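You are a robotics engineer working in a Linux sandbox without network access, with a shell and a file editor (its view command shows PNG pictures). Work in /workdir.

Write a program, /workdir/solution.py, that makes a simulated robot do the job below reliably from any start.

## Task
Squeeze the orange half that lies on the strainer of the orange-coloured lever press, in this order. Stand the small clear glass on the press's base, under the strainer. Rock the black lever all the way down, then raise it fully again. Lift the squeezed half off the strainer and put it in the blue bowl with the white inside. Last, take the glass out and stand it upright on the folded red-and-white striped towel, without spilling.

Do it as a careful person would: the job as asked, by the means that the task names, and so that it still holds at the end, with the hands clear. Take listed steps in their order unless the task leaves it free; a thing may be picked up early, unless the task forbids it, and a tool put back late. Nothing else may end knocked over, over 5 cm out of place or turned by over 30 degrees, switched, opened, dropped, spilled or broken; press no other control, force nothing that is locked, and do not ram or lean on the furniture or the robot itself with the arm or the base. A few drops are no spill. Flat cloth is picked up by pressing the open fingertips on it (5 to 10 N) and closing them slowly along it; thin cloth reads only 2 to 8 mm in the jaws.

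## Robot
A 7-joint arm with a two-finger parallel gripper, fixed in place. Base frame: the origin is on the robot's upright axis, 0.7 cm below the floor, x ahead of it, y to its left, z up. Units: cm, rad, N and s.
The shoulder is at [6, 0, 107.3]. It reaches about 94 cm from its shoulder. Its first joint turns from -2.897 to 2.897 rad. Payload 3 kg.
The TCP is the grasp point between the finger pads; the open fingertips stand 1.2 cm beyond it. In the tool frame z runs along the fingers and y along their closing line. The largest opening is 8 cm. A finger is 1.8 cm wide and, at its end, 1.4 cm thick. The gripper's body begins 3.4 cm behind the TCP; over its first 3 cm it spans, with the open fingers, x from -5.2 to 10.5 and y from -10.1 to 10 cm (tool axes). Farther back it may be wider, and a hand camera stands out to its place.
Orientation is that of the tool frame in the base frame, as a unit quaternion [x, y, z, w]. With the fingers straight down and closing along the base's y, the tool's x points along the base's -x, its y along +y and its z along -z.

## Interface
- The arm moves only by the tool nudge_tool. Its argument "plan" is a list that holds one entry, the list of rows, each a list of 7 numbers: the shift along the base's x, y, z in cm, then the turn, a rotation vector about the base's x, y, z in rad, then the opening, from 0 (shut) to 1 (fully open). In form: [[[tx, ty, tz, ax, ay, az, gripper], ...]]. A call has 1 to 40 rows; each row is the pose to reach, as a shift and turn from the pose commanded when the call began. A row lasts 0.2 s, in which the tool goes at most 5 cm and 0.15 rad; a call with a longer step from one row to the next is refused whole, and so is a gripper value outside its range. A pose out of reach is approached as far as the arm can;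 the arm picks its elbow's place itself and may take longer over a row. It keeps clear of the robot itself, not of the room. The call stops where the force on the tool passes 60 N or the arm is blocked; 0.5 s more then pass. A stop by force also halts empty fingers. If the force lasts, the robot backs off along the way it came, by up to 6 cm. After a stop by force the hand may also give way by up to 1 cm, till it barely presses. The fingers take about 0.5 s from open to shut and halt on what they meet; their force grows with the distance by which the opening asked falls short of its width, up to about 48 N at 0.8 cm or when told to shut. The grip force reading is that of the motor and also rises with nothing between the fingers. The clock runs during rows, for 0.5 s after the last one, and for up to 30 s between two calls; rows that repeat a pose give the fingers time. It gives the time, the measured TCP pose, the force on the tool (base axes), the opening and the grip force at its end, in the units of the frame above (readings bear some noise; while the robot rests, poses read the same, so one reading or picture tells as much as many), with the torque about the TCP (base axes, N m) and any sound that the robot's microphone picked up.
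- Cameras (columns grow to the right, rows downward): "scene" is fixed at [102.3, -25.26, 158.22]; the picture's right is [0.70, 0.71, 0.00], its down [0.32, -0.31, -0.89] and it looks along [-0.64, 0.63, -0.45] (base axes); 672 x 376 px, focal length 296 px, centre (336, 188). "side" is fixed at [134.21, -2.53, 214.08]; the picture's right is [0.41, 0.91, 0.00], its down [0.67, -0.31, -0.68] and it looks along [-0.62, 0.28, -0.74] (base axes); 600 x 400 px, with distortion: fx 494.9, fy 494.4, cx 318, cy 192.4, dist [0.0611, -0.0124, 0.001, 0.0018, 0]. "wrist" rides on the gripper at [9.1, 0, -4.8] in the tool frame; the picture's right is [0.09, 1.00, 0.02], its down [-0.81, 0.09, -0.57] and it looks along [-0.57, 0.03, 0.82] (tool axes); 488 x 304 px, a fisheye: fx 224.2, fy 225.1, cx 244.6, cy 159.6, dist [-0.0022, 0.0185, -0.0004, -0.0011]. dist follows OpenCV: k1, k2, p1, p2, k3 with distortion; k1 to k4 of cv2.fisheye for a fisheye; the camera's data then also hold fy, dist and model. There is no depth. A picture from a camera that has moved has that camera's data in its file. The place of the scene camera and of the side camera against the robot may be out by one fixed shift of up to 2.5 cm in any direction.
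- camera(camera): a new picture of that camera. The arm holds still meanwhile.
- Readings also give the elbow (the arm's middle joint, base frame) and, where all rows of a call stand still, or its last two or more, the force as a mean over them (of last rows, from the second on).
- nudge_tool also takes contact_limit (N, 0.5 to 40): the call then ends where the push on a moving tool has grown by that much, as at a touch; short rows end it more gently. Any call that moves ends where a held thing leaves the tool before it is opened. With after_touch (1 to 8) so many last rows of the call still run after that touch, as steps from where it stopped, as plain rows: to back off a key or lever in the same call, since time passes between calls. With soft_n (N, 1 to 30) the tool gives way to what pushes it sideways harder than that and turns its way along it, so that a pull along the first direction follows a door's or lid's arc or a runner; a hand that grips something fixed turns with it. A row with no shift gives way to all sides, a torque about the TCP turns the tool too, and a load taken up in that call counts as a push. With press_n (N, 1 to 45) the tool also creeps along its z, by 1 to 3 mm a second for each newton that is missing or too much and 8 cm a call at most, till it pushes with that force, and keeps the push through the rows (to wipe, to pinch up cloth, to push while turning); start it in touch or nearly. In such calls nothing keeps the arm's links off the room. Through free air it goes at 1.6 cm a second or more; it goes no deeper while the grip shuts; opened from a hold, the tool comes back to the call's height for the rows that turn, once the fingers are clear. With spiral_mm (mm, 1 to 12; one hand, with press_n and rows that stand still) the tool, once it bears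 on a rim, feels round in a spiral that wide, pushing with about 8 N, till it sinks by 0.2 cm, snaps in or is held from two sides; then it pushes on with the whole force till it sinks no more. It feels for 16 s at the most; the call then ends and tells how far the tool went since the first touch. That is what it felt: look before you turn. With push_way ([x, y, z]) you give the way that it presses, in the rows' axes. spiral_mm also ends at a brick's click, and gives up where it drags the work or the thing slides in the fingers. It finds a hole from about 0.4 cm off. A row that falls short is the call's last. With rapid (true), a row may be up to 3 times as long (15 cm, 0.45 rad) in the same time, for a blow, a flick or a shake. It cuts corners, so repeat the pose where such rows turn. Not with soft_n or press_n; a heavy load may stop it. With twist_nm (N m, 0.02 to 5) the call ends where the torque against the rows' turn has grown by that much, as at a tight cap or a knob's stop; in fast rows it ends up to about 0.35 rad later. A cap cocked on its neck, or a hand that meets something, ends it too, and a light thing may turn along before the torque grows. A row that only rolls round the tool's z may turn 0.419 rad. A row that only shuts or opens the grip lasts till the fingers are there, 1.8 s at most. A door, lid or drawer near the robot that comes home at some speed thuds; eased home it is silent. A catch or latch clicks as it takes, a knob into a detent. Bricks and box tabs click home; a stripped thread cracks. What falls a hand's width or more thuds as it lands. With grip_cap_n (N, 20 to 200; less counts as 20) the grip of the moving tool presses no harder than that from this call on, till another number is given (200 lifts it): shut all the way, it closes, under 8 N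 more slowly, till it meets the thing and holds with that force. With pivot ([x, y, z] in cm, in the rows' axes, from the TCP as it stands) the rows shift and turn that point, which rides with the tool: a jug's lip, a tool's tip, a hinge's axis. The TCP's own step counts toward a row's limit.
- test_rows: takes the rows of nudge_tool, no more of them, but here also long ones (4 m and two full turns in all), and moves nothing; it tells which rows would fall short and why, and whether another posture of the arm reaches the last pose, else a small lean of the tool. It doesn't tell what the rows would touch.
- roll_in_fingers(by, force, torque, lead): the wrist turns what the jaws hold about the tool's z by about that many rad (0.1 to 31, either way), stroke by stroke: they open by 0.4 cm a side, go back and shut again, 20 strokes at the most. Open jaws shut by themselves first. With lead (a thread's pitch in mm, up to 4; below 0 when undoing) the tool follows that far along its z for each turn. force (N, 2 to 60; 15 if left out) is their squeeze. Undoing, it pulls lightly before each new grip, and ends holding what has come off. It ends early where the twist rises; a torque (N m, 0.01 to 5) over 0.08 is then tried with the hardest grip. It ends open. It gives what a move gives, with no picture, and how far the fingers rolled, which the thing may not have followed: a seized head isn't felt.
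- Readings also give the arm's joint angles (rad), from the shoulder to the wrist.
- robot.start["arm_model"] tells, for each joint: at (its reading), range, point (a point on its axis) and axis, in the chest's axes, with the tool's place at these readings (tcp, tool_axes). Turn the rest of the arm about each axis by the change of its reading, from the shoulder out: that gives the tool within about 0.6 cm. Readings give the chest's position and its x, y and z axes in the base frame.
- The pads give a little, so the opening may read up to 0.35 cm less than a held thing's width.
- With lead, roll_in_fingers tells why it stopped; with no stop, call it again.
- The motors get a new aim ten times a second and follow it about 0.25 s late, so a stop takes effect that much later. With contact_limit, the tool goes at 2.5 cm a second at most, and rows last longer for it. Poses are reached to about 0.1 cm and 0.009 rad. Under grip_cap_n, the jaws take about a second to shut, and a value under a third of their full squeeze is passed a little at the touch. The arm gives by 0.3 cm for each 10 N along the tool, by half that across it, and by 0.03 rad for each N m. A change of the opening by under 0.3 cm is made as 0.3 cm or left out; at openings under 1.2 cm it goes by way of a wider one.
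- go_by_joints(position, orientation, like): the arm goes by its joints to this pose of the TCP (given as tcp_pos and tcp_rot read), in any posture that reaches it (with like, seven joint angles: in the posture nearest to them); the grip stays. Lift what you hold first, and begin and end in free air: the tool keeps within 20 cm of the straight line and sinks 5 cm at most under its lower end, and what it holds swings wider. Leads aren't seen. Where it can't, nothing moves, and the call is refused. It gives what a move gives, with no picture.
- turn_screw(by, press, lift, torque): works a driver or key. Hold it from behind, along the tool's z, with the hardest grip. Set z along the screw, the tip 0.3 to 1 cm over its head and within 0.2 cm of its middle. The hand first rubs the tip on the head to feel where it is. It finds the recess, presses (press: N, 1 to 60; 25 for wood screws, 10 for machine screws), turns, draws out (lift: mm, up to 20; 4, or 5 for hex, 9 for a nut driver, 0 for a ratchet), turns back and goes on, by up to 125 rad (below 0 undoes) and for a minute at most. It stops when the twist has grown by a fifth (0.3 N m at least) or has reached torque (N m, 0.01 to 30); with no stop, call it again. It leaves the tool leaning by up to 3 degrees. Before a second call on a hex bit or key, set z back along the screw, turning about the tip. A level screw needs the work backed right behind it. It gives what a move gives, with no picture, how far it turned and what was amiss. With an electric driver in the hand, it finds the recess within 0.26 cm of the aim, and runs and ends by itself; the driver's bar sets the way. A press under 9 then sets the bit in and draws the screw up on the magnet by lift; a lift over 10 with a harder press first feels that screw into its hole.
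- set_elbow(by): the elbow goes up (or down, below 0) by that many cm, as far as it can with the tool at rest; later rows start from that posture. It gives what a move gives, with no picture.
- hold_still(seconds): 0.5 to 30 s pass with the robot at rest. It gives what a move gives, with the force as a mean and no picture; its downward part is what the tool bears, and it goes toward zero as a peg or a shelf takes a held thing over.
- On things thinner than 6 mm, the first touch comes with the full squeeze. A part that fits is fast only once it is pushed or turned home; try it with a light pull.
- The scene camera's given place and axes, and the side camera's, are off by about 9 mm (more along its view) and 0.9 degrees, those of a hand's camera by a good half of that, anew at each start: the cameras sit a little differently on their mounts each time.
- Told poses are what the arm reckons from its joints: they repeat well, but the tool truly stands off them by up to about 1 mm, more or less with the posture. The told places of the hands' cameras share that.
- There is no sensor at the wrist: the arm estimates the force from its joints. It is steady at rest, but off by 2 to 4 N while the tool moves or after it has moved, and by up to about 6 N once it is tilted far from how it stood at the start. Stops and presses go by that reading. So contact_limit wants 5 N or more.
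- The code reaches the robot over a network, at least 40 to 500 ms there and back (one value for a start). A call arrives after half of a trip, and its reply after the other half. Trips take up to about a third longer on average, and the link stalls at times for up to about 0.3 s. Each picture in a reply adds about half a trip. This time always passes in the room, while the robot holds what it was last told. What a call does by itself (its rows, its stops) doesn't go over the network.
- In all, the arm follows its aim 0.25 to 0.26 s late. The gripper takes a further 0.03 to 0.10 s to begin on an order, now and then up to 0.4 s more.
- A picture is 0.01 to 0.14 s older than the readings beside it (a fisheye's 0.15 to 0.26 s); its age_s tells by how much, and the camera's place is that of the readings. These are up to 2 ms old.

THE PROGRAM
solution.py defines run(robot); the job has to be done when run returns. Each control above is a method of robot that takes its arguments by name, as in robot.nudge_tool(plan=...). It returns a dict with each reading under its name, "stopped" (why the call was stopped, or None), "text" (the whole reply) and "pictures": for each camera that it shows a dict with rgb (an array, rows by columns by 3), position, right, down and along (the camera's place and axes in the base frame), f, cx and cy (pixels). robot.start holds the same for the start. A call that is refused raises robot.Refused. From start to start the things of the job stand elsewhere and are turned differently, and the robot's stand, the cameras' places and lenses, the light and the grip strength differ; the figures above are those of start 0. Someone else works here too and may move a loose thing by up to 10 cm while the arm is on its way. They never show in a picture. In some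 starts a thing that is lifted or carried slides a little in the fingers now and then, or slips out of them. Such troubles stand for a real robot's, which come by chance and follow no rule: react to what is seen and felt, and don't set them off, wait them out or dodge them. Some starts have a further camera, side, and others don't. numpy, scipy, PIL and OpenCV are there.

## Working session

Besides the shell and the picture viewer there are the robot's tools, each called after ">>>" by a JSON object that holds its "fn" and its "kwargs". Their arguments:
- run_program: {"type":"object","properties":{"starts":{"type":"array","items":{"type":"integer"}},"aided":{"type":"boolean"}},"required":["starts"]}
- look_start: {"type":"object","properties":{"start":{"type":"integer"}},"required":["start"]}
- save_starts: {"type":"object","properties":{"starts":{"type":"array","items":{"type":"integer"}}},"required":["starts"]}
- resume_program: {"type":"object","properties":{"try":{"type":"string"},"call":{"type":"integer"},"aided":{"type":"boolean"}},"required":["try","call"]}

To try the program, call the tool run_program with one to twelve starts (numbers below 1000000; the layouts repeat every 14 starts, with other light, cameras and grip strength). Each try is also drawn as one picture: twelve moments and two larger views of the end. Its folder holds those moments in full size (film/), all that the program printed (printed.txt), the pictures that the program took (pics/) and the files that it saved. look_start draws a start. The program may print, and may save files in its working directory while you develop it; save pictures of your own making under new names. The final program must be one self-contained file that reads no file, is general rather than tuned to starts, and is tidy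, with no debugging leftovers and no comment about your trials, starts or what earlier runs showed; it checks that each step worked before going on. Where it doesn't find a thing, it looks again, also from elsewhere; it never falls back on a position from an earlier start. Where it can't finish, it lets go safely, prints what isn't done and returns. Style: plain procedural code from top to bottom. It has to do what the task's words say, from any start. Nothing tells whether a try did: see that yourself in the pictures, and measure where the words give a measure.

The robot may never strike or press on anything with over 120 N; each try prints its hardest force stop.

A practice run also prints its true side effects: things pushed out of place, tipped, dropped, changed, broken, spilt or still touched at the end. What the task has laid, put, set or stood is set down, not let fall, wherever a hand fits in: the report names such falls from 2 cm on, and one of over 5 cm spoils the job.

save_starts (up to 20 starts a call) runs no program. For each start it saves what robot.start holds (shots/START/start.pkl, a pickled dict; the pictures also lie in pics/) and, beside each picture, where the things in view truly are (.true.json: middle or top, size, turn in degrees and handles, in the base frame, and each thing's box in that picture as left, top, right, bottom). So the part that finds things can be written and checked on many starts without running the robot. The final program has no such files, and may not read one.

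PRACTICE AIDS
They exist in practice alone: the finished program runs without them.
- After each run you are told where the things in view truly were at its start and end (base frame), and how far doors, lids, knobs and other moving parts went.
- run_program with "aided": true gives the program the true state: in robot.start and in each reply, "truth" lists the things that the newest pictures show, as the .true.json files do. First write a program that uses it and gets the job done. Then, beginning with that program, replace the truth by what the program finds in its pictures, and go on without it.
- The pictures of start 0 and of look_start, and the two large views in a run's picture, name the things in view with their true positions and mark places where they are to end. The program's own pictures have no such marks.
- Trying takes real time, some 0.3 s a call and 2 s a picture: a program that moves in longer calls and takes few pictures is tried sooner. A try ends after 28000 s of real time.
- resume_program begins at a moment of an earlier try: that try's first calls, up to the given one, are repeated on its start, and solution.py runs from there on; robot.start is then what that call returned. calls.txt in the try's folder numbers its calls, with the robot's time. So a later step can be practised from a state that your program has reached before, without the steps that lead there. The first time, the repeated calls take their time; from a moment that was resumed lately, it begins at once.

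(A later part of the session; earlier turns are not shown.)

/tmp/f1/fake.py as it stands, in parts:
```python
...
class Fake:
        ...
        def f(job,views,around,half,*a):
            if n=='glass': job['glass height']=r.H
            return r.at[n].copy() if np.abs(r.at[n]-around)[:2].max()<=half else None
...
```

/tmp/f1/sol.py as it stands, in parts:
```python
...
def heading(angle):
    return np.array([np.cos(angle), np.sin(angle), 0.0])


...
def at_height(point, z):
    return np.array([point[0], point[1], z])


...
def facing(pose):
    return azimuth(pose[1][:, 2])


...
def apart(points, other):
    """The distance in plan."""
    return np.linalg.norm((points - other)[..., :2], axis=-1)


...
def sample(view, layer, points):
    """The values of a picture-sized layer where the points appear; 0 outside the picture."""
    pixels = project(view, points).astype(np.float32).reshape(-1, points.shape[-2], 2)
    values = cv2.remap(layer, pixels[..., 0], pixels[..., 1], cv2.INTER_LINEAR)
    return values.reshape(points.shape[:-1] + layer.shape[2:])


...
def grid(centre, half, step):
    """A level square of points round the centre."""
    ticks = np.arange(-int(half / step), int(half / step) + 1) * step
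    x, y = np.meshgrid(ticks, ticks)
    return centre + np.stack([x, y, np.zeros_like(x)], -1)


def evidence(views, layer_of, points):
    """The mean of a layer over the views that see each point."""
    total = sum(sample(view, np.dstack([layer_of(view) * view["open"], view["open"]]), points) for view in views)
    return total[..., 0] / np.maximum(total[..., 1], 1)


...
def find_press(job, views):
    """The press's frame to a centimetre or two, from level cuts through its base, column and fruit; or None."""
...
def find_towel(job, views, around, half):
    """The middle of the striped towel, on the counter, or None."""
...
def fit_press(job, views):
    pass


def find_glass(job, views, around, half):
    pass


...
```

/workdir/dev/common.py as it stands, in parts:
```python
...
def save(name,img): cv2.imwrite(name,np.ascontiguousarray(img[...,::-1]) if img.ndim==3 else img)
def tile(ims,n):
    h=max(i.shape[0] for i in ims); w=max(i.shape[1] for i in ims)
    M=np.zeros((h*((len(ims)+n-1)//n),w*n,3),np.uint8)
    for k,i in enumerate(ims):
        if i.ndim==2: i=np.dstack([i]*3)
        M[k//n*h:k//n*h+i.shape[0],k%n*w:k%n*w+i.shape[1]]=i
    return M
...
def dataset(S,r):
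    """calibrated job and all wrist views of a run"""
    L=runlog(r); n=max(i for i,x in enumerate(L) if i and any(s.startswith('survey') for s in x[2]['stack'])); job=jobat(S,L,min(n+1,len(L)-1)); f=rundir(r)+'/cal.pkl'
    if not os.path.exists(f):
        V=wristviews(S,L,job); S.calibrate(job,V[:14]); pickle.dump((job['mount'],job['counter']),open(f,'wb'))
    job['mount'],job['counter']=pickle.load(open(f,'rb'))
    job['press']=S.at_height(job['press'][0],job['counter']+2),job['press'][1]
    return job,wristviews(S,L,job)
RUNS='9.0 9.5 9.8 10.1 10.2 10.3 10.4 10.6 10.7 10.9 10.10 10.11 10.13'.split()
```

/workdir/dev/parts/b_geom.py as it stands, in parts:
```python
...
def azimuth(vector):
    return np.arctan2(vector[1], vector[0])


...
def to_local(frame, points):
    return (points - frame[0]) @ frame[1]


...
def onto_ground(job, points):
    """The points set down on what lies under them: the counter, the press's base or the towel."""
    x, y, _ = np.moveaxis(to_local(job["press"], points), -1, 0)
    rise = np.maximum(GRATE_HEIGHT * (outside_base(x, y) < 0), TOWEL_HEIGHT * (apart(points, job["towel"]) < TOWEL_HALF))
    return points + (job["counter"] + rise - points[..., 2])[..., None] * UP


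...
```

View /workdir/dev/z.png

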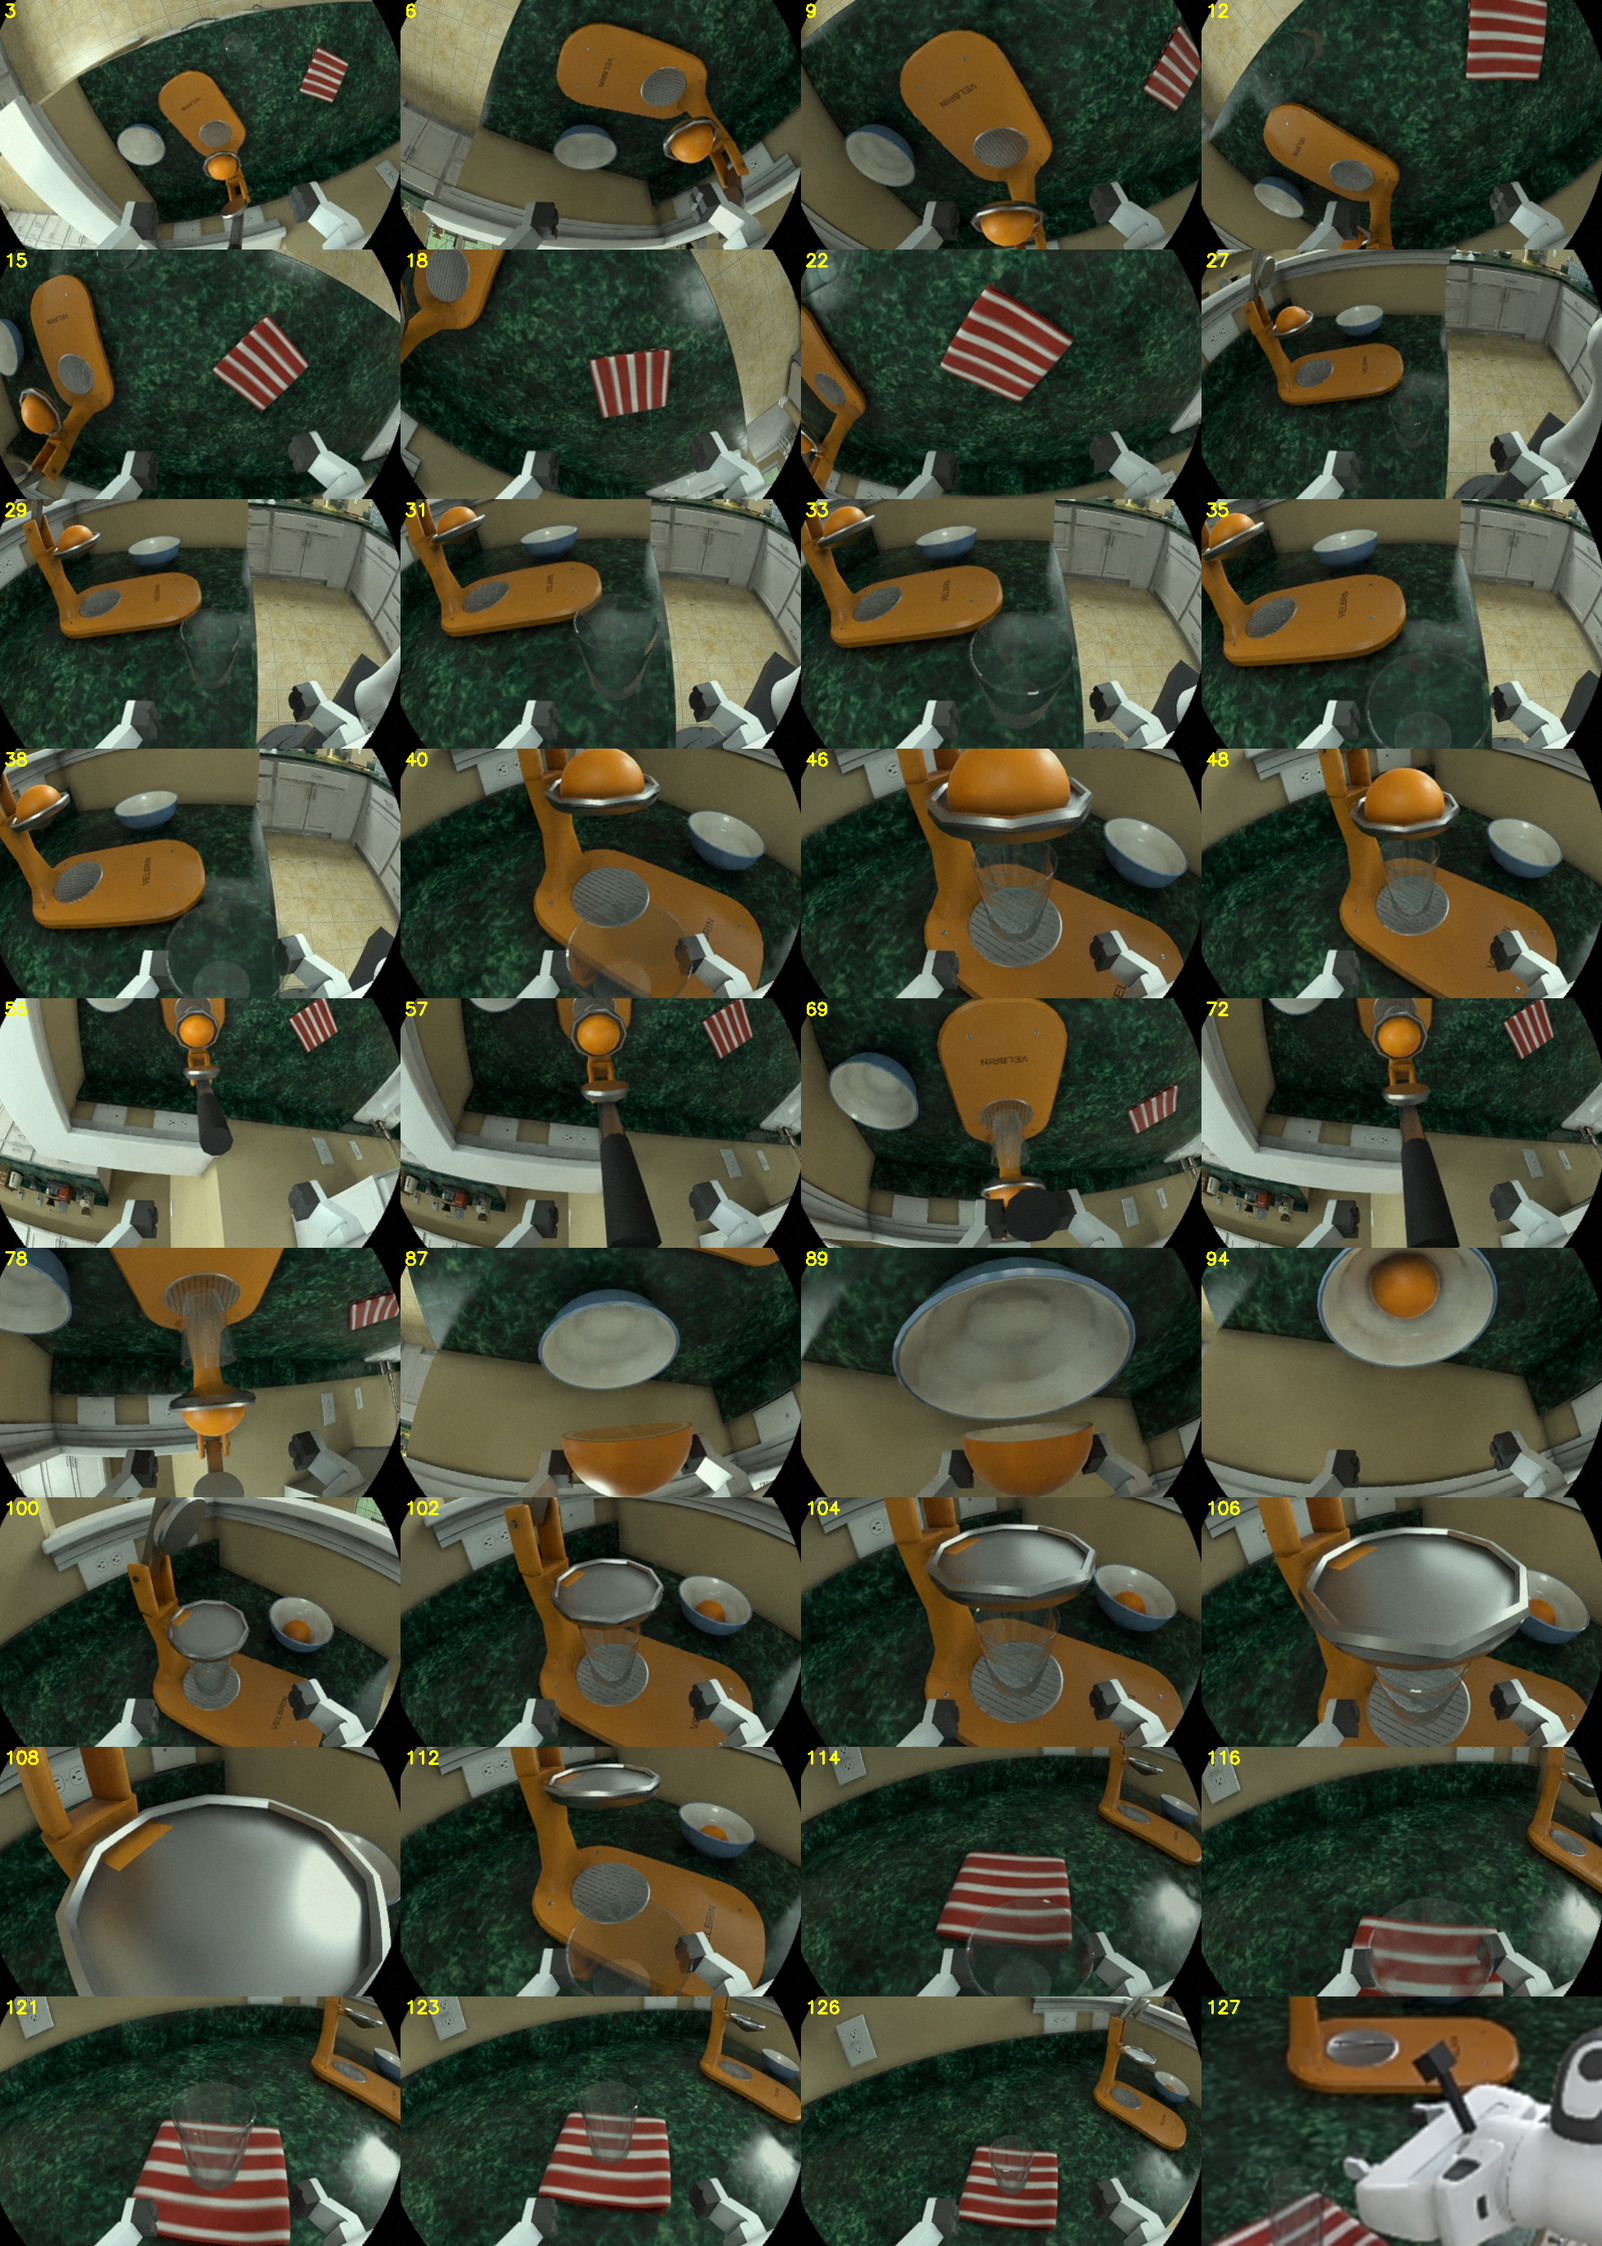

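```bash
cd /workdir/dev; export OMP_NUM_THREADS=1 OPENBLAS_NUM_THREADS=1; cat > t25.py <<'E'
from fake import *
for n in range(14):
    r=Fake(n,'none'); f=lambda p:S.to_local(r.room,p)[:2].round().astype(int)
    print(n,'sh',f(r.job['shoulder']),'press',f(r.press[0]),round(np.degrees(S.azimuth((r.room[1].T@r.press[1])[:,0]))),*[(k+str(f(r.at[k]))) for k in ('glass','towel','bowl')])
E
python3 t25.py; python3 show.py 10.7 -50 -22 | cut -c1-150; cat /tmp/a.txt | tail -22 | cut -c1-170
```

```text
0 sh [-100  -23] press [-52  39] 7 glass[-87  17] towel[-86  52] bowl[-30   8]
1 sh [-47 -38] press [-60  32] -6 glass[-75  34] towel[-92  35] bowl[-38  40]
2 sh [-76 -31] press [-48  33] -14 glass[-89  31] towel[-86  46] bowl[-29  24]
3 sh [-41 -38] press [-33  29] 19 glass[-44   4] towel[-73  20] bowl[-11  24]
4 sh [-53 -42] press [-56  39] 10 glass[-83  14] towel[-93  37] bowl[-19  40]
5 sh [-49 -38] press [-43  31] -9 glass[-65  23] towel[-75  45] bowl[-12  26]
6 sh [-84 -24] press [-56  33] 5 glass[-78   9] towel[-86  46] bowl[-32  31]
7 sh [-45 -37] press [-34  32] 12 glass[-53   4] towel[-66  35] bowl[-10  15]
8 sh [-41 -25] press [-54  22] 3 glass[-77  25] towel[-95  36] bowl[-34  26]
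9 sh [-56 -23] press [-33  32] -10 glass[-66   7] towel[-77  46] bowl[-13  26]
10 sh [-55 -36] press [-56  25] -17 glass[-91  13] towel[-99  30] bowl[-31  20]
11 sh [-37 -17] press [-45  34] 5 glass[-85  26] towel[-65  54] bowl[-18  22]
12 sh [-65 -25] press [-48  32] 11 glass[-75  19] towel[-68  48] bowl[-26  34]
13 sh [-77 -29] press [-53  28] -13 glass[-86  12] towel[-82  34] bowl[-20  32]
107 stand_gla:742>pick_up_g:685 nu p [-5.4 -4.4  7.7] yp -52 10 F [-3 -6  2] o 7.95 
108 stand_gla:742>pick_up_g:688 cam wrist  juice [ 2.  -7.9  4.2]t0 orange[ 20.4 -21.4   0.4]t0
109 stand_gla:742>pick_up_g:696 nu p [-9.7 -7.8 19.3] yp -51 10 F [ 1 -5  1] o 7.95 
110 stand_gla:742>pick_up_g:697 go p [ -5.2 -11.8  19.2] yp -69 42 F [ 0 -4  1] o 7.95 
111 stand_gla:742>pick_up_g:697 go p [ -6.4 -12.1  17.5] yp -22 76 F [ 1 -2  0] o 7.95 
112 stand_gla:742>pick_up_g:697 nu p [ -6.3 -12.   17.5] yp -21 76 F [ 0 -1  0] o 7.95 
113 stand_gla:742>pick_up_g:697 cam wrist  juice [ 2.1 -7.8  4.2]t0 orange[ 20.4 -21.4   0.4]t0
114 stand_gla:742>pick_up_g:697 go p [-14.   -1.6  25. ] yp -14 64 F [ 1 -2  1] o 7.95 
115 stand_gla:742>pick_up_g:697 go p [-11.   -5.3  20.8] yp -58 85 F [0 0 0] o 7.95 
116 stand_gla:742>pick_up_g:697 nu p [-11.   -5.3  20.9] yp -56 85 F [-1 -1  0] o 7.95 
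117 stand_gla:742>pick_up_g:697 cam wrist  juice [ 2.1 -7.8  4.2]t0 orange[ 20.4 -21.4   0.4]t0
118 stand_gla:742>pick_up_g:697 go p [-11.1 -10.6  12.1] yp 38 84 F [ 0 -1  0] o 7.95 
119 stand_gla:742>pick_up_g:697 go p [ -4.1 -13.1  15.7] yp 18 77 F [-2  1 -2] o 7.95 
120 stand_gla:742>pick_up_g:697 go p [  2.3 -16.5  17.3] yp 14 71 F [-1  0 -1] o 7.95 
121 stand_gla:742>pick_up_g:697 nu p [  2.3 -16.4  17.3] yp 13 71 F [-1  0 -2] o 7.95 
122 stand_gla:742>pick_up_g:697 cam wrist  juice [ 2.1 -7.8  4.2]t0 orange[ 20.4 -21.4   0.4]t0
123 stand_gla:742>pick_up_g:679 go p [ -0.2 -18.4  16.1] yp -72 67 F [ 0 -3  0] o 7.95 
124 stand_gla:742>pick_up_g:679 go p [ -2.4 -17.7  17.6] yp -74 37 F [ 0 -4 -1] o 7.95 
125 stand_gla:742>pick_up_g:679 go p [ -8.2 -14.9  19.2] yp -55 10 F [ 3 -5  1] o 7.95 
126 stand_gla:742>pick_up_g:679 nu p [ -8.2 -14.9  19.3] yp -55 10 F [ 3 -5  2] o 7.95 
127 stand_gla:742>pick_up_g:685 nu p [ -8.2 -14.9  19.3] yp -55 10 F [ 3 -5  3] o 7.95 
128 stand_gla:742>pick_up_g:688 cam wrist  juice [ 2.1 -7.8  4.2]t0 orange[ 20.4 -21.4   0.4]t0
129 stand_gla:742>pick_up_g:685 nu p [ -6.9 -14.   13.5] yp -55 10 F [-1 -4  3] o 7.95 in row 14: TOUCH
130 stand_gla:742>pick_up_g:685 nu p [ -6.5 -13.7  12.3] yp -56 10 F [-2 -6  2] o 7.95 
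131 stand_gla:742>pick_up_g:688 cam wrist  juice [ 2.1 -7.8  4.2]t0 orange[ 20.4 -21.4   0.4]t0
132 stand_gla:742>pick_up_g:685 nu p [ -3.7 -11.8   7.8] yp -55 10 F [-1 -5  2] o 7.95 
133 stand_gla:742>pick_up_g:688 cam wrist  juice [ 2.1 -7.8  4.2]t0 orange[ 20.4 -21.4   0.4]t0
134 stand_gla:742>pick_up_g:685 nu p [ -1.2 -10.1   7.3] yp -56 10 F [-1 -8  0] o 7.95 
135 stand_gla:742>pick_up_g:688 cam wrist  juice [ 2.1 -7.8  4.2]t0 orange[ 20.4 -21.4   0.4]t0
  opt 27 at 2.0 miss 0.0 (-0.9, 'strainer', 29) [-1.34  0.91  0.75  1.47 -2.41  0.97 -1.03] way True (4.7, 'strainer', 32)
  now [-1.92  0.46  1.09  1.72 -0.24  0.95 -0.6 ] (8.3, 'trunk', 0)
base 49 L 7 Stopped: I can't reach the glass 0 [4. 2.] 84 cpu 7
  opt 0 at 0.6 miss 0.0 (-1.0, 'strainer', 32) [-1.07  0.28  1.03  2.23 -2.49  0.84 -0.65] way True (5.1, 'strainer', 32)
  now [ 0.75 -0.03 -1.11  2.01  0.27  0.94 -0.98] (6.6, 'ledge', 20)
base 50 of 56
towel 46 L 4 Stopped: I can't reach the glass 0 [-43.  10.] 68 cpu 6
  opt 79 at 6.0 miss 0.062 (-6.0, 'counter', 7) [-0.44  1.54  0.89  0.47 -2.37  0.65 -1.58] way True (5.9, 'trunk', 0)
  now [-1.17  1.07 -0.23  0.61  0.23  0.88 -0.06] (2.9, 'ledge', 11)
towel 55 of 56
bowl 4 L 4 Stopped: I find no way to carry it on 1 [42. -4.] 63 cpu 5
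  opt 0 at 4.0 miss 0.013 (0.7, 'counter', 28) [-1.23  1.37 -0.24  0.47  0.31  0.45 -0.09] way True (6.3, 'strainer', 31)
  now [-0.97  0.23  0.17  2.    0.45  0.14 -0.56] (6.3, 'strainer', 31)
bowl 27 L 13 Done. 0 [34. 18.] SHORT 88 cpu 6
bowl 32 L 4 Stopped: I find no way to carry it on 1 [42. -1.] 61 cpu 4
  opt 0 at 3.0 miss 0.303 (-1.2, 'counter', 28) [-1.27  1.38 -0.03  0.47  0.03  0.54 -0.  ] way True (6.3, 'strainer', 31)
  now [-0.97  0.23  0.17  2.    0.45  0.14 -0.56] (6.3, 'strainer', 31)
bowl 37 L 9 Stopped: I can't reach the glass 0 [17.  4.] 68 cpu 10
  opt 56 at 6.33 miss 0.0 (3.0, 'towel', 30) [ 0.33  0.46  0.35  1.96 -1.96  1.17 -0.76] way True (8.5, 'strainer', 32)
  now [-1.46  0.35  1.03  1.94 -0.52  0.6   0.34] (-0.7, 'ledge', 11)
bowl 46 L 4 Done. 0 [31. -1.] SHORT 89 cpu 7
bowl 53 of 56
```

```bash
cd /workdir/dev; export OMP_NUM_THREADS=1 OPENBLAS_NUM_THREADS=1; python3 show.py 10.7 98 108 | cut -c1-150; cat t19.py t22.py t23.py
```

```text
98 stand_gla:742>pick_up_g:679 go p [ 12.9 -22.6  12.7] yp -101 42 F [-2 -4  0] o 7.95 
99 stand_gla:742>pick_up_g:679 go p [  8.2 -23.1  15.1] yp -97 19 F [-2 -4  0] o 7.95 
100 stand_gla:742>pick_up_g:679 go p [  0.6 -14.1  17.5] yp -74 14 F [-1 -6  1] o 7.95 
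101 stand_gla:742>pick_up_g:679 go p [-9.8 -7.8 19.3] yp -51 10 F [ 1 -5  2] o 7.95 
102 stand_gla:742>pick_up_g:679 nu p [-9.6 -7.9 19.2] yp -51 10 F [-1 -4  3] o 7.95 
103 stand_gla:742>pick_up_g:685 nu p [-9.7 -7.9 19.3] yp -51 10 F [ 0 -5  3] o 7.95 
104 stand_gla:742>pick_up_g:688 cam wrist  juice [0.  0.  4.2]t0 orange[ 20.4 -21.4   0.4]t0
105 stand_gla:742>pick_up_g:685 nu p [-8.2 -6.6 12.2] yp -51 10 F [-1 -6  2] o 7.95 
106 stand_gla:742>pick_up_g:688 cam wrist  juice [0.  0.  4.2]t0 orange[ 20.4 -21.4   0.4]t0
107 stand_gla:742>pick_up_g:685 nu p [-5.4 -4.4  7.7] yp -52 10 F [-3 -6  2] o 7.95 
108 stand_gla:742>pick_up_g:688 cam wrist  juice [ 2.  -7.9  4.2]t0 orange[ 20.4 -21.4   0.4]t0
from common import *
import sol as S,time
for r in RUNS:
    job,V=dataset(S,r); P=job['press']; t=time.time()
    job['press']=S.find_press(job,V[:8]); e=lambda F:np.r_[S.to_local(P,F[0])[:2],np.degrees(S.azimuth(P[1].T@F[1][:,0]))] if F else np.full(3,np.nan)
    a=e(job['press']); F=S.fit_press(job,V[:8]); print(r,a,e(F),round(job['fit'],2),round(time.time()-t,1),end=' | ')
    job['press']=F; o=[]
    for v in V:
        if 'lever' in v['stack'] or 'pick_up_orange' in v['stack'] or ('set_glass' in v['stack'] and 'under' in v['stack']): G=S.fit_press(job,[v]); o.append(f"{job['fit']:.2f}/{np.linalg.norm(e(G)[:2]):.1f}")
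    print(*o)
from common import *
import sol as S,time,collections,sys
rng=np.random.default_rng(0); R=collections.defaultdict(list); EV=[float(x) for x in sys.argv[1].split(',')]
for r in (sys.argv[2:] or RUNS[3:]):
    job,V=dataset(S,r); cnt=collections.Counter()
    def one(k,vs,around,half,H=None):
        t=vs[-1]['T']['juice glass']; foot=S.onto_ground(job,np.array(t['centre'])); o=[]
        for S.EVEN in EV:
            job['glass height']=H or t['size'][2]; f=S.find_glass(job,vs,foot+[.2,.1,0] if around is None else around,half)
            o.append([*job['fit'],9 if f is None else S.apart(f,foot),job['glass height']-t['size'][2]])
        if 'absent' in k and f is not None and o[-1][2]>1 or 'absent' not in k and o[-1][2]>.5: print(r,k,vs[-1]['i'],np.array(o[-1]))
        if 'absent' not in k or o[-1][2]>1: R[k].append(o)
    sv=[v for v in V if 'survey' in v['stack']]; t=time.time(); one('survey',sv,S.to_world(job['room'],[-60,30,0]),70,8.9); t=time.time()-t
    for v in V:
        st=v['stack']; foot=S.onto_ground(job,np.array(v['T']['juice glass']['centre']))
        if v['opening']>7.5 and S.apart(foot,job['press'][0])>8 and S.apart(v['frame'][0],job['press'][0])<30: one('absent grate',[v],job['press'][0],4)
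        k='pick' if 'pick_up_glass' in st and 'search' not in st else 'set' if 'set_glass' in st else 'orange' if 'pick_up_orange' in st else None
        if not k: continue
        on='grate' if S.apart(foot,job['press'][0])<2 else 'base' if foot[2]>job['counter']+1.9 else 'towel' if foot[2]>job['counter']+1 else 'counter'
        k=on+' '+k; cnt[k]+=1; k+=str(cnt[k]-1) if on!='base' else ''
        if k in('grate pick3','grate pick4'): continue
        one(k,[v],None,4); one('absent',[v],foot+rng.uniform(6.5,10)*S.heading(rng.uniform(0,7)),4)
print('t',t)
for k,X in R.items():
    X=np.array(X); print(f'{k:14s} n{len(X):3d}',*[f'| {x[:,0].min():.2f} {np.median(x[:,0]):.2f} {x[:,0].max():.2f} 2nd {x[:,1].max():.2f} e {np.median(x[:,2]):.2f} {x[:,2].max():.2f}' for x in X.transpose(1,0,2)])
print('dH',np.array(R['survey'])[:,-1,3])
from common import *
import sol as S,time,collections,sys
R=collections.defaultdict(list)
for r in (sys.argv[1:] or RUNS):
    job,V=dataset(S,r); cnt=collections.Counter()
    def one(k,f,n,vs,around,half):
        c=np.array(vs[-1]['T'][n]['centre']); p=f(job,vs,c+[3,2,0] if around is None else around,half); R[k].append([np.ravel(job['fit'])[0],9 if p is None else S.apart(p,c)])
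        if R[k][-1][1]>1: print(r,k,vs[-1]['i'],np.array(R[k][-1]))
    sv=[v for v in V if 'survey' in v['stack']]; m=S.to_world(job['room'],[-60,30,0])
    one('towel survey',S.find_towel,'folded tea towel',sv,m,70); one('bowl survey',S.find_bowl,'cereal bowl',sv,m,70)
    for v in V:
        st=v['stack']
        if st.endswith('stand_glass_on_towel look'): cnt['t']+=1; one(f"towel{cnt['t']}",S.find_towel,'folded tea towel',[v],None,25) if r[0]!='9' else 0
        if 'carry_orange_to_bowl' in st or st.startswith('put_orange_in_bowl look'): cnt['b']+=1; one(f"bowl{cnt['b']}",S.find_bowl,'cereal bowl',[v],None,25)
        O=np.array(v['T']['orange half']['centre']); seat=S.to_world(job['press'],S.SEAT)
        if 'pick_up_orange' in st: one('orange seat',S.find_orange,'orange half',[v],seat,3)
        if st.endswith('put_orange_in_bowl look'): one('orange bowl',S.find_orange,'orange half',[v],job['bowl'],5); one('bowl after',S.find_bowl,'cereal bowl',[v],None,25)
        if 'carry_orange_to_bowl' in st: S.find_orange(job,[v],job['bowl'],5); R['absent in bowl'].append([job['fit'][0]]*2); S.find_towel(job,[v],job['bowl'],25); R['absent towel'].append([job['fit']]*2)
        if 'on_towel pick' in st: S.find_orange(job,[v],seat,4); R['absent seat'].append([job['fit'][0]]*2)
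        if st.endswith('on_towel look'): S.find_bowl(job,[v],job['towel'],25); R['absent bowl'].append([job['fit']]*2)
    one('orange survey',S.find_orange,'orange half',sv[:3],seat+[3,0,0],14)
for k,x in R.items(): x=np.array(x); print(f'{k:14s} n{len(x)} fit {x[:,0].min():.2f} {np.median(x[:,0]):.2f} err {np.median(x[:,1]):.2f} {x[:,1].max():.2f}')
```

```bash
cd /workdir/dev; export OMP_NUM_THREADS=1 OPENBLAS_NUM_THREADS=1; cat > t26.py <<'E'
from common import *
import sol as S
ims=[]
for r in RUNS[3:]:
    job,V=dataset(S,r)
    v=[v for v in V if v['stack'].endswith('stand_glass_on_towel look')]
    if len(v)<3: continue
    v=v[2]; c=np.array(v['T']['folded tea towel']['centre'])
    p=S.find_towel(job,[v],c,25); print(r,job['fit'],None if p is None else p-c)
    pts=S.grid(S.at_height(c,job['counter']+1.2),16,.2)
    im=S.sample(v,v['rgb'],pts); red=S.evidence([v],lambda w:w['red'],pts); g=S.evidence([v],lambda w:w['green'],pts)
    ims+= [im.astype(np.uint8),(np.dstack([red,g,0*g])*255).astype(np.uint8)]
    w=[v for v in V if 'on_towel pick_up_glass look' in v['stack']]
    t=w[3]['T']['juice glass']; foot=S.onto_ground(job,np.array(t['centre'])); job['glass height']=t['size'][2]
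    for x in w[:4]:
        f=S.find_glass(job,[x],foot,4); print('  ',round(job['fit'][0],2),None if f is None else S.apart(f,foot).round(2),end='')
    for x in [v for v in V if 'rock_lever' in v['stack'] or 'pick_up_orange' in v['stack']]:
        foot=job['press'][0]
        f=S.find_glass(job,[x],foot,4); print('  L',round(job['fit'][0],2),None if f is None else S.apart(f,foot).round(2),end='')
    print()
save('z.png',tile(ims,6))
E
python3 t26.py
```

```text
10.1 0.35169277 [ 3.2  -0.8  -0.68]
   0.5 0.27   0.66 0.32   0.7 0.33   0.45 0.8  L 0.1 None  L 0.1 None  L 0.46 0.24  L 0.1 None  L 0.49 0.39
10.2 0.39498276 [ 2.4  -2.8  -0.86]
   0.47 0.1   0.51 0.06   0.53 0.13   0.51 0.12  L 0.1 None  L 0.1 None  L 0.36 None  L 0.1 None  L 0.41 0.53
10.3 0.38847548 [ 1.2   2.8  -0.74]
   0.48 0.41   0.42 0.09   0.49 0.15   0.5 0.18  L 0.29 None  L 0.29 None  L 0.3 None  L 0.36 None  L 0.4 0.36
10.6 0.3623463 [ 1.6   2.8  -0.65]
   0.52 0.18   0.66 0.24   0.68 0.16   0.68 0.18  L 0.1 None  L 0.1 None  L 0.46 0.08  L 0.12 None  L 0.4 0.3
10.7 0.4100253 [ 3.6  -0.8  -0.86]
   0.19 None   0.22 None   0.71 0.18   0.56 0.2  L 0.1 None  L 0.1 None  L 0.45 0.31  L 0.1 None  L 0.47 0.28
10.9 0.42060682 [ 4.   -0.4  -0.76]
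   0.45 0.11   0.61 0.13   0.67 0.13   0.62 0.14  L 0.46 3.0  L 0.43 2.08  L 0.23 None  L 0.43 2.06  L 0.43 0.22
10.10 0.41851383 [ 1.6  -2.8  -0.77]
   0.48 0.15   0.57 0.25   0.65 0.18   0.59 2.75  L 0.39 2.32  L 0.47 3.37  L 0.4 0.2  L 0.47 3.55  L 0.42 0.05
10.11 0.3648435 [ 4.4  -1.2  -0.84]
   0.58 0.26   0.64 0.23   0.67 0.22   0.64 0.05  L 0.63 2.5  L 0.61 2.67  L 0.36 None  L 0.56 2.73  L 0.52 0.61
10.13 0.38193205 [ 2.8   2.   -0.78]
   0.56 0.29   0.7 0.33   0.69 0.37   0.65 0.13  L 0.48 3.16  L 0.4 3.02  L 0.4 0.92  L 0.39 3.06  L 0.44 0.85
```

View /workdir/dev/z.png

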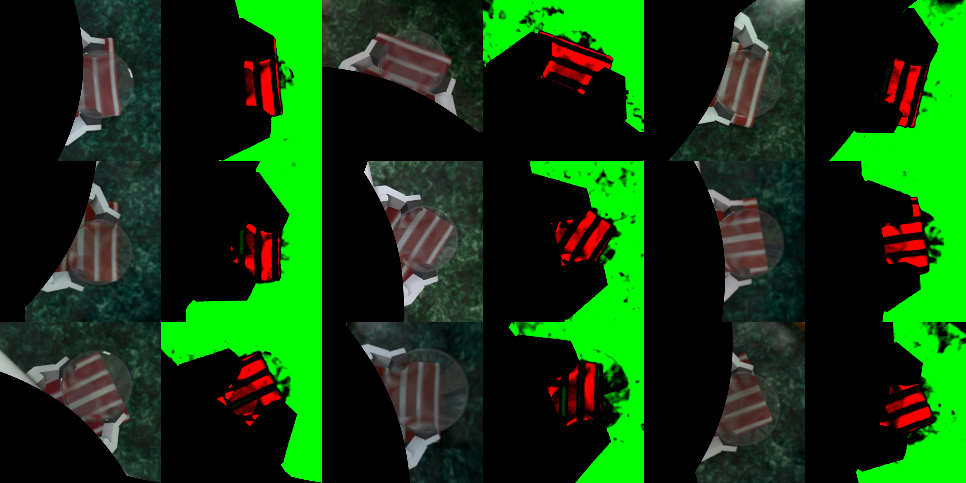

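```bash
cd /workdir/dev; export OMP_NUM_THREADS=1 OPENBLAS_NUM_THREADS=1; cat > t27.py <<'E'
from common import *
import sol as S,time
rng=np.random.default_rng(0)
for r in RUNS[3:]:
    job,V=dataset(S,r); P=job['press']; print(r,end=' ')
    e=lambda F:np.r_[S.apart(P[0],F[0]),np.degrees(S.azimuth(P[1].T@F[1][:,0]))].round(1) if F else None
    v=[v for v in V if v['stack'].endswith('stand_glass_on_towel look')]
    if len(v)>=3:
        v=v[2]; c=np.array(v['T']['folded tea towel']['centre']); pts=S.grid(S.at_height(c,job['counter']+1.7)+1.5*S.heading(S.facing(v['tcp'])),3,.3)
        print('red',S.sample(v,v['red'],pts).mean().round(2),end=' ')
    v=[v for v in V if v['stack'].endswith('under_strainer look')]
    if len(v)>1:
        v=v[1]; F=S.fit_press(job,[v]); print('gate',round(job['fit'],2),e(F),end=' '); o=[]
        for k in range(3):
            job['press']=P[0]+rng.uniform(4,10)*S.heading(rng.uniform(0,7)),P[1]; S.fit_press(job,[v]); o.append(job['fit'])
        print('off',np.max(o).round(2),end=' '); t=time.time(); F=S.find_press(job,[v]); print('find',round(float(job['fit']),2),e(F),end=' ')
        if F: job['press']=F; F=S.fit_press(job,[v]); print(e(F),round(time.time()-t,1),end=' ')
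        job['press']=P
    v=[v for v in V if 'rock_lever' in v['stack']]
    if len(v)>2:
        job['glass height']=v[2]['T']['juice glass']['size'][2]; f=S.find_glass(job,[v[2]],P[0],12); print('lever',round(job['fit'][0],2),None if f is None else S.to_local(P,f).round(1),end='')
    print()
E
python3 t27.py
```

```text
10.1 red 0.23 gate 0.49 [ 0.3 -1.4] off 0.25 find 0.62 [ 4.2 -1.2] None 0.9 lever 0.46 [-0.1 -0.3  0. ]
10.2 red 0.29 gate 0.36 [ 0.1 -0.8] off 0.12 find 0.52 [0.3 1.2] [ 0.1 -0.9] 1.0 lever 0.36 None
10.3 red 0.28 gate 0.37 [ 0.  -0.6] off 0.06 find 0.81 [ 1.1 -0.7] [ 0.1 -0.7] 1.0 lever 0.25 None
10.4 gate 0.47 [ 0.2 -0.5] off 0.4 find 0.76 [ 2.8 -6.9] [ 0.2 -0.6] 0.9 lever 0.47 [ 0.1 -0.   0. ]
10.6 red 0.2 gate 0.3 [ 0.2 -3.4] off 0.03 find 0.86 [ 0.4 -1.2] [0.2 2.1] 1.0 lever 0.46 [-0.   0.1  0. ]
10.7 red 0.33 gate 0.41 [ 0.1 -1.1] off 0.02 find 0.63 [0.6 0.4] [ 0.1 -1.1] 1.1 lever 0.45 [ 0.  -0.4  0. ]
10.9 red 0.37 gate 0.37 [ 0.1 -0.3] off 0.12 find 0.83 [0.5 0.9] [ 0.1 -0.2] 1.0 lever 0.22 None
10.10 red 0.25 gate 0.43 [ 0.2 -1.6] off 0.17 find 0.59 [  4.4 152.3] None 1.1 lever 0.4 [-0.1 -0.2  0. ]
10.11 red 0.16 gate 0.36 [ 0.1 -1.1] off 0.36 find 0.75 [ 0.5 -0.3] [ 0.1 -1.2] 0.9 lever 0.36 None
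10.13 red 0.22 gate 0.43 [ 0.4 -1.5] off 0.12 find 0.67 [  2.8 -12.1] [ 0.3 -1.6] 0.8 lever 0.4 [-0.9 -0.3  0. ]
```

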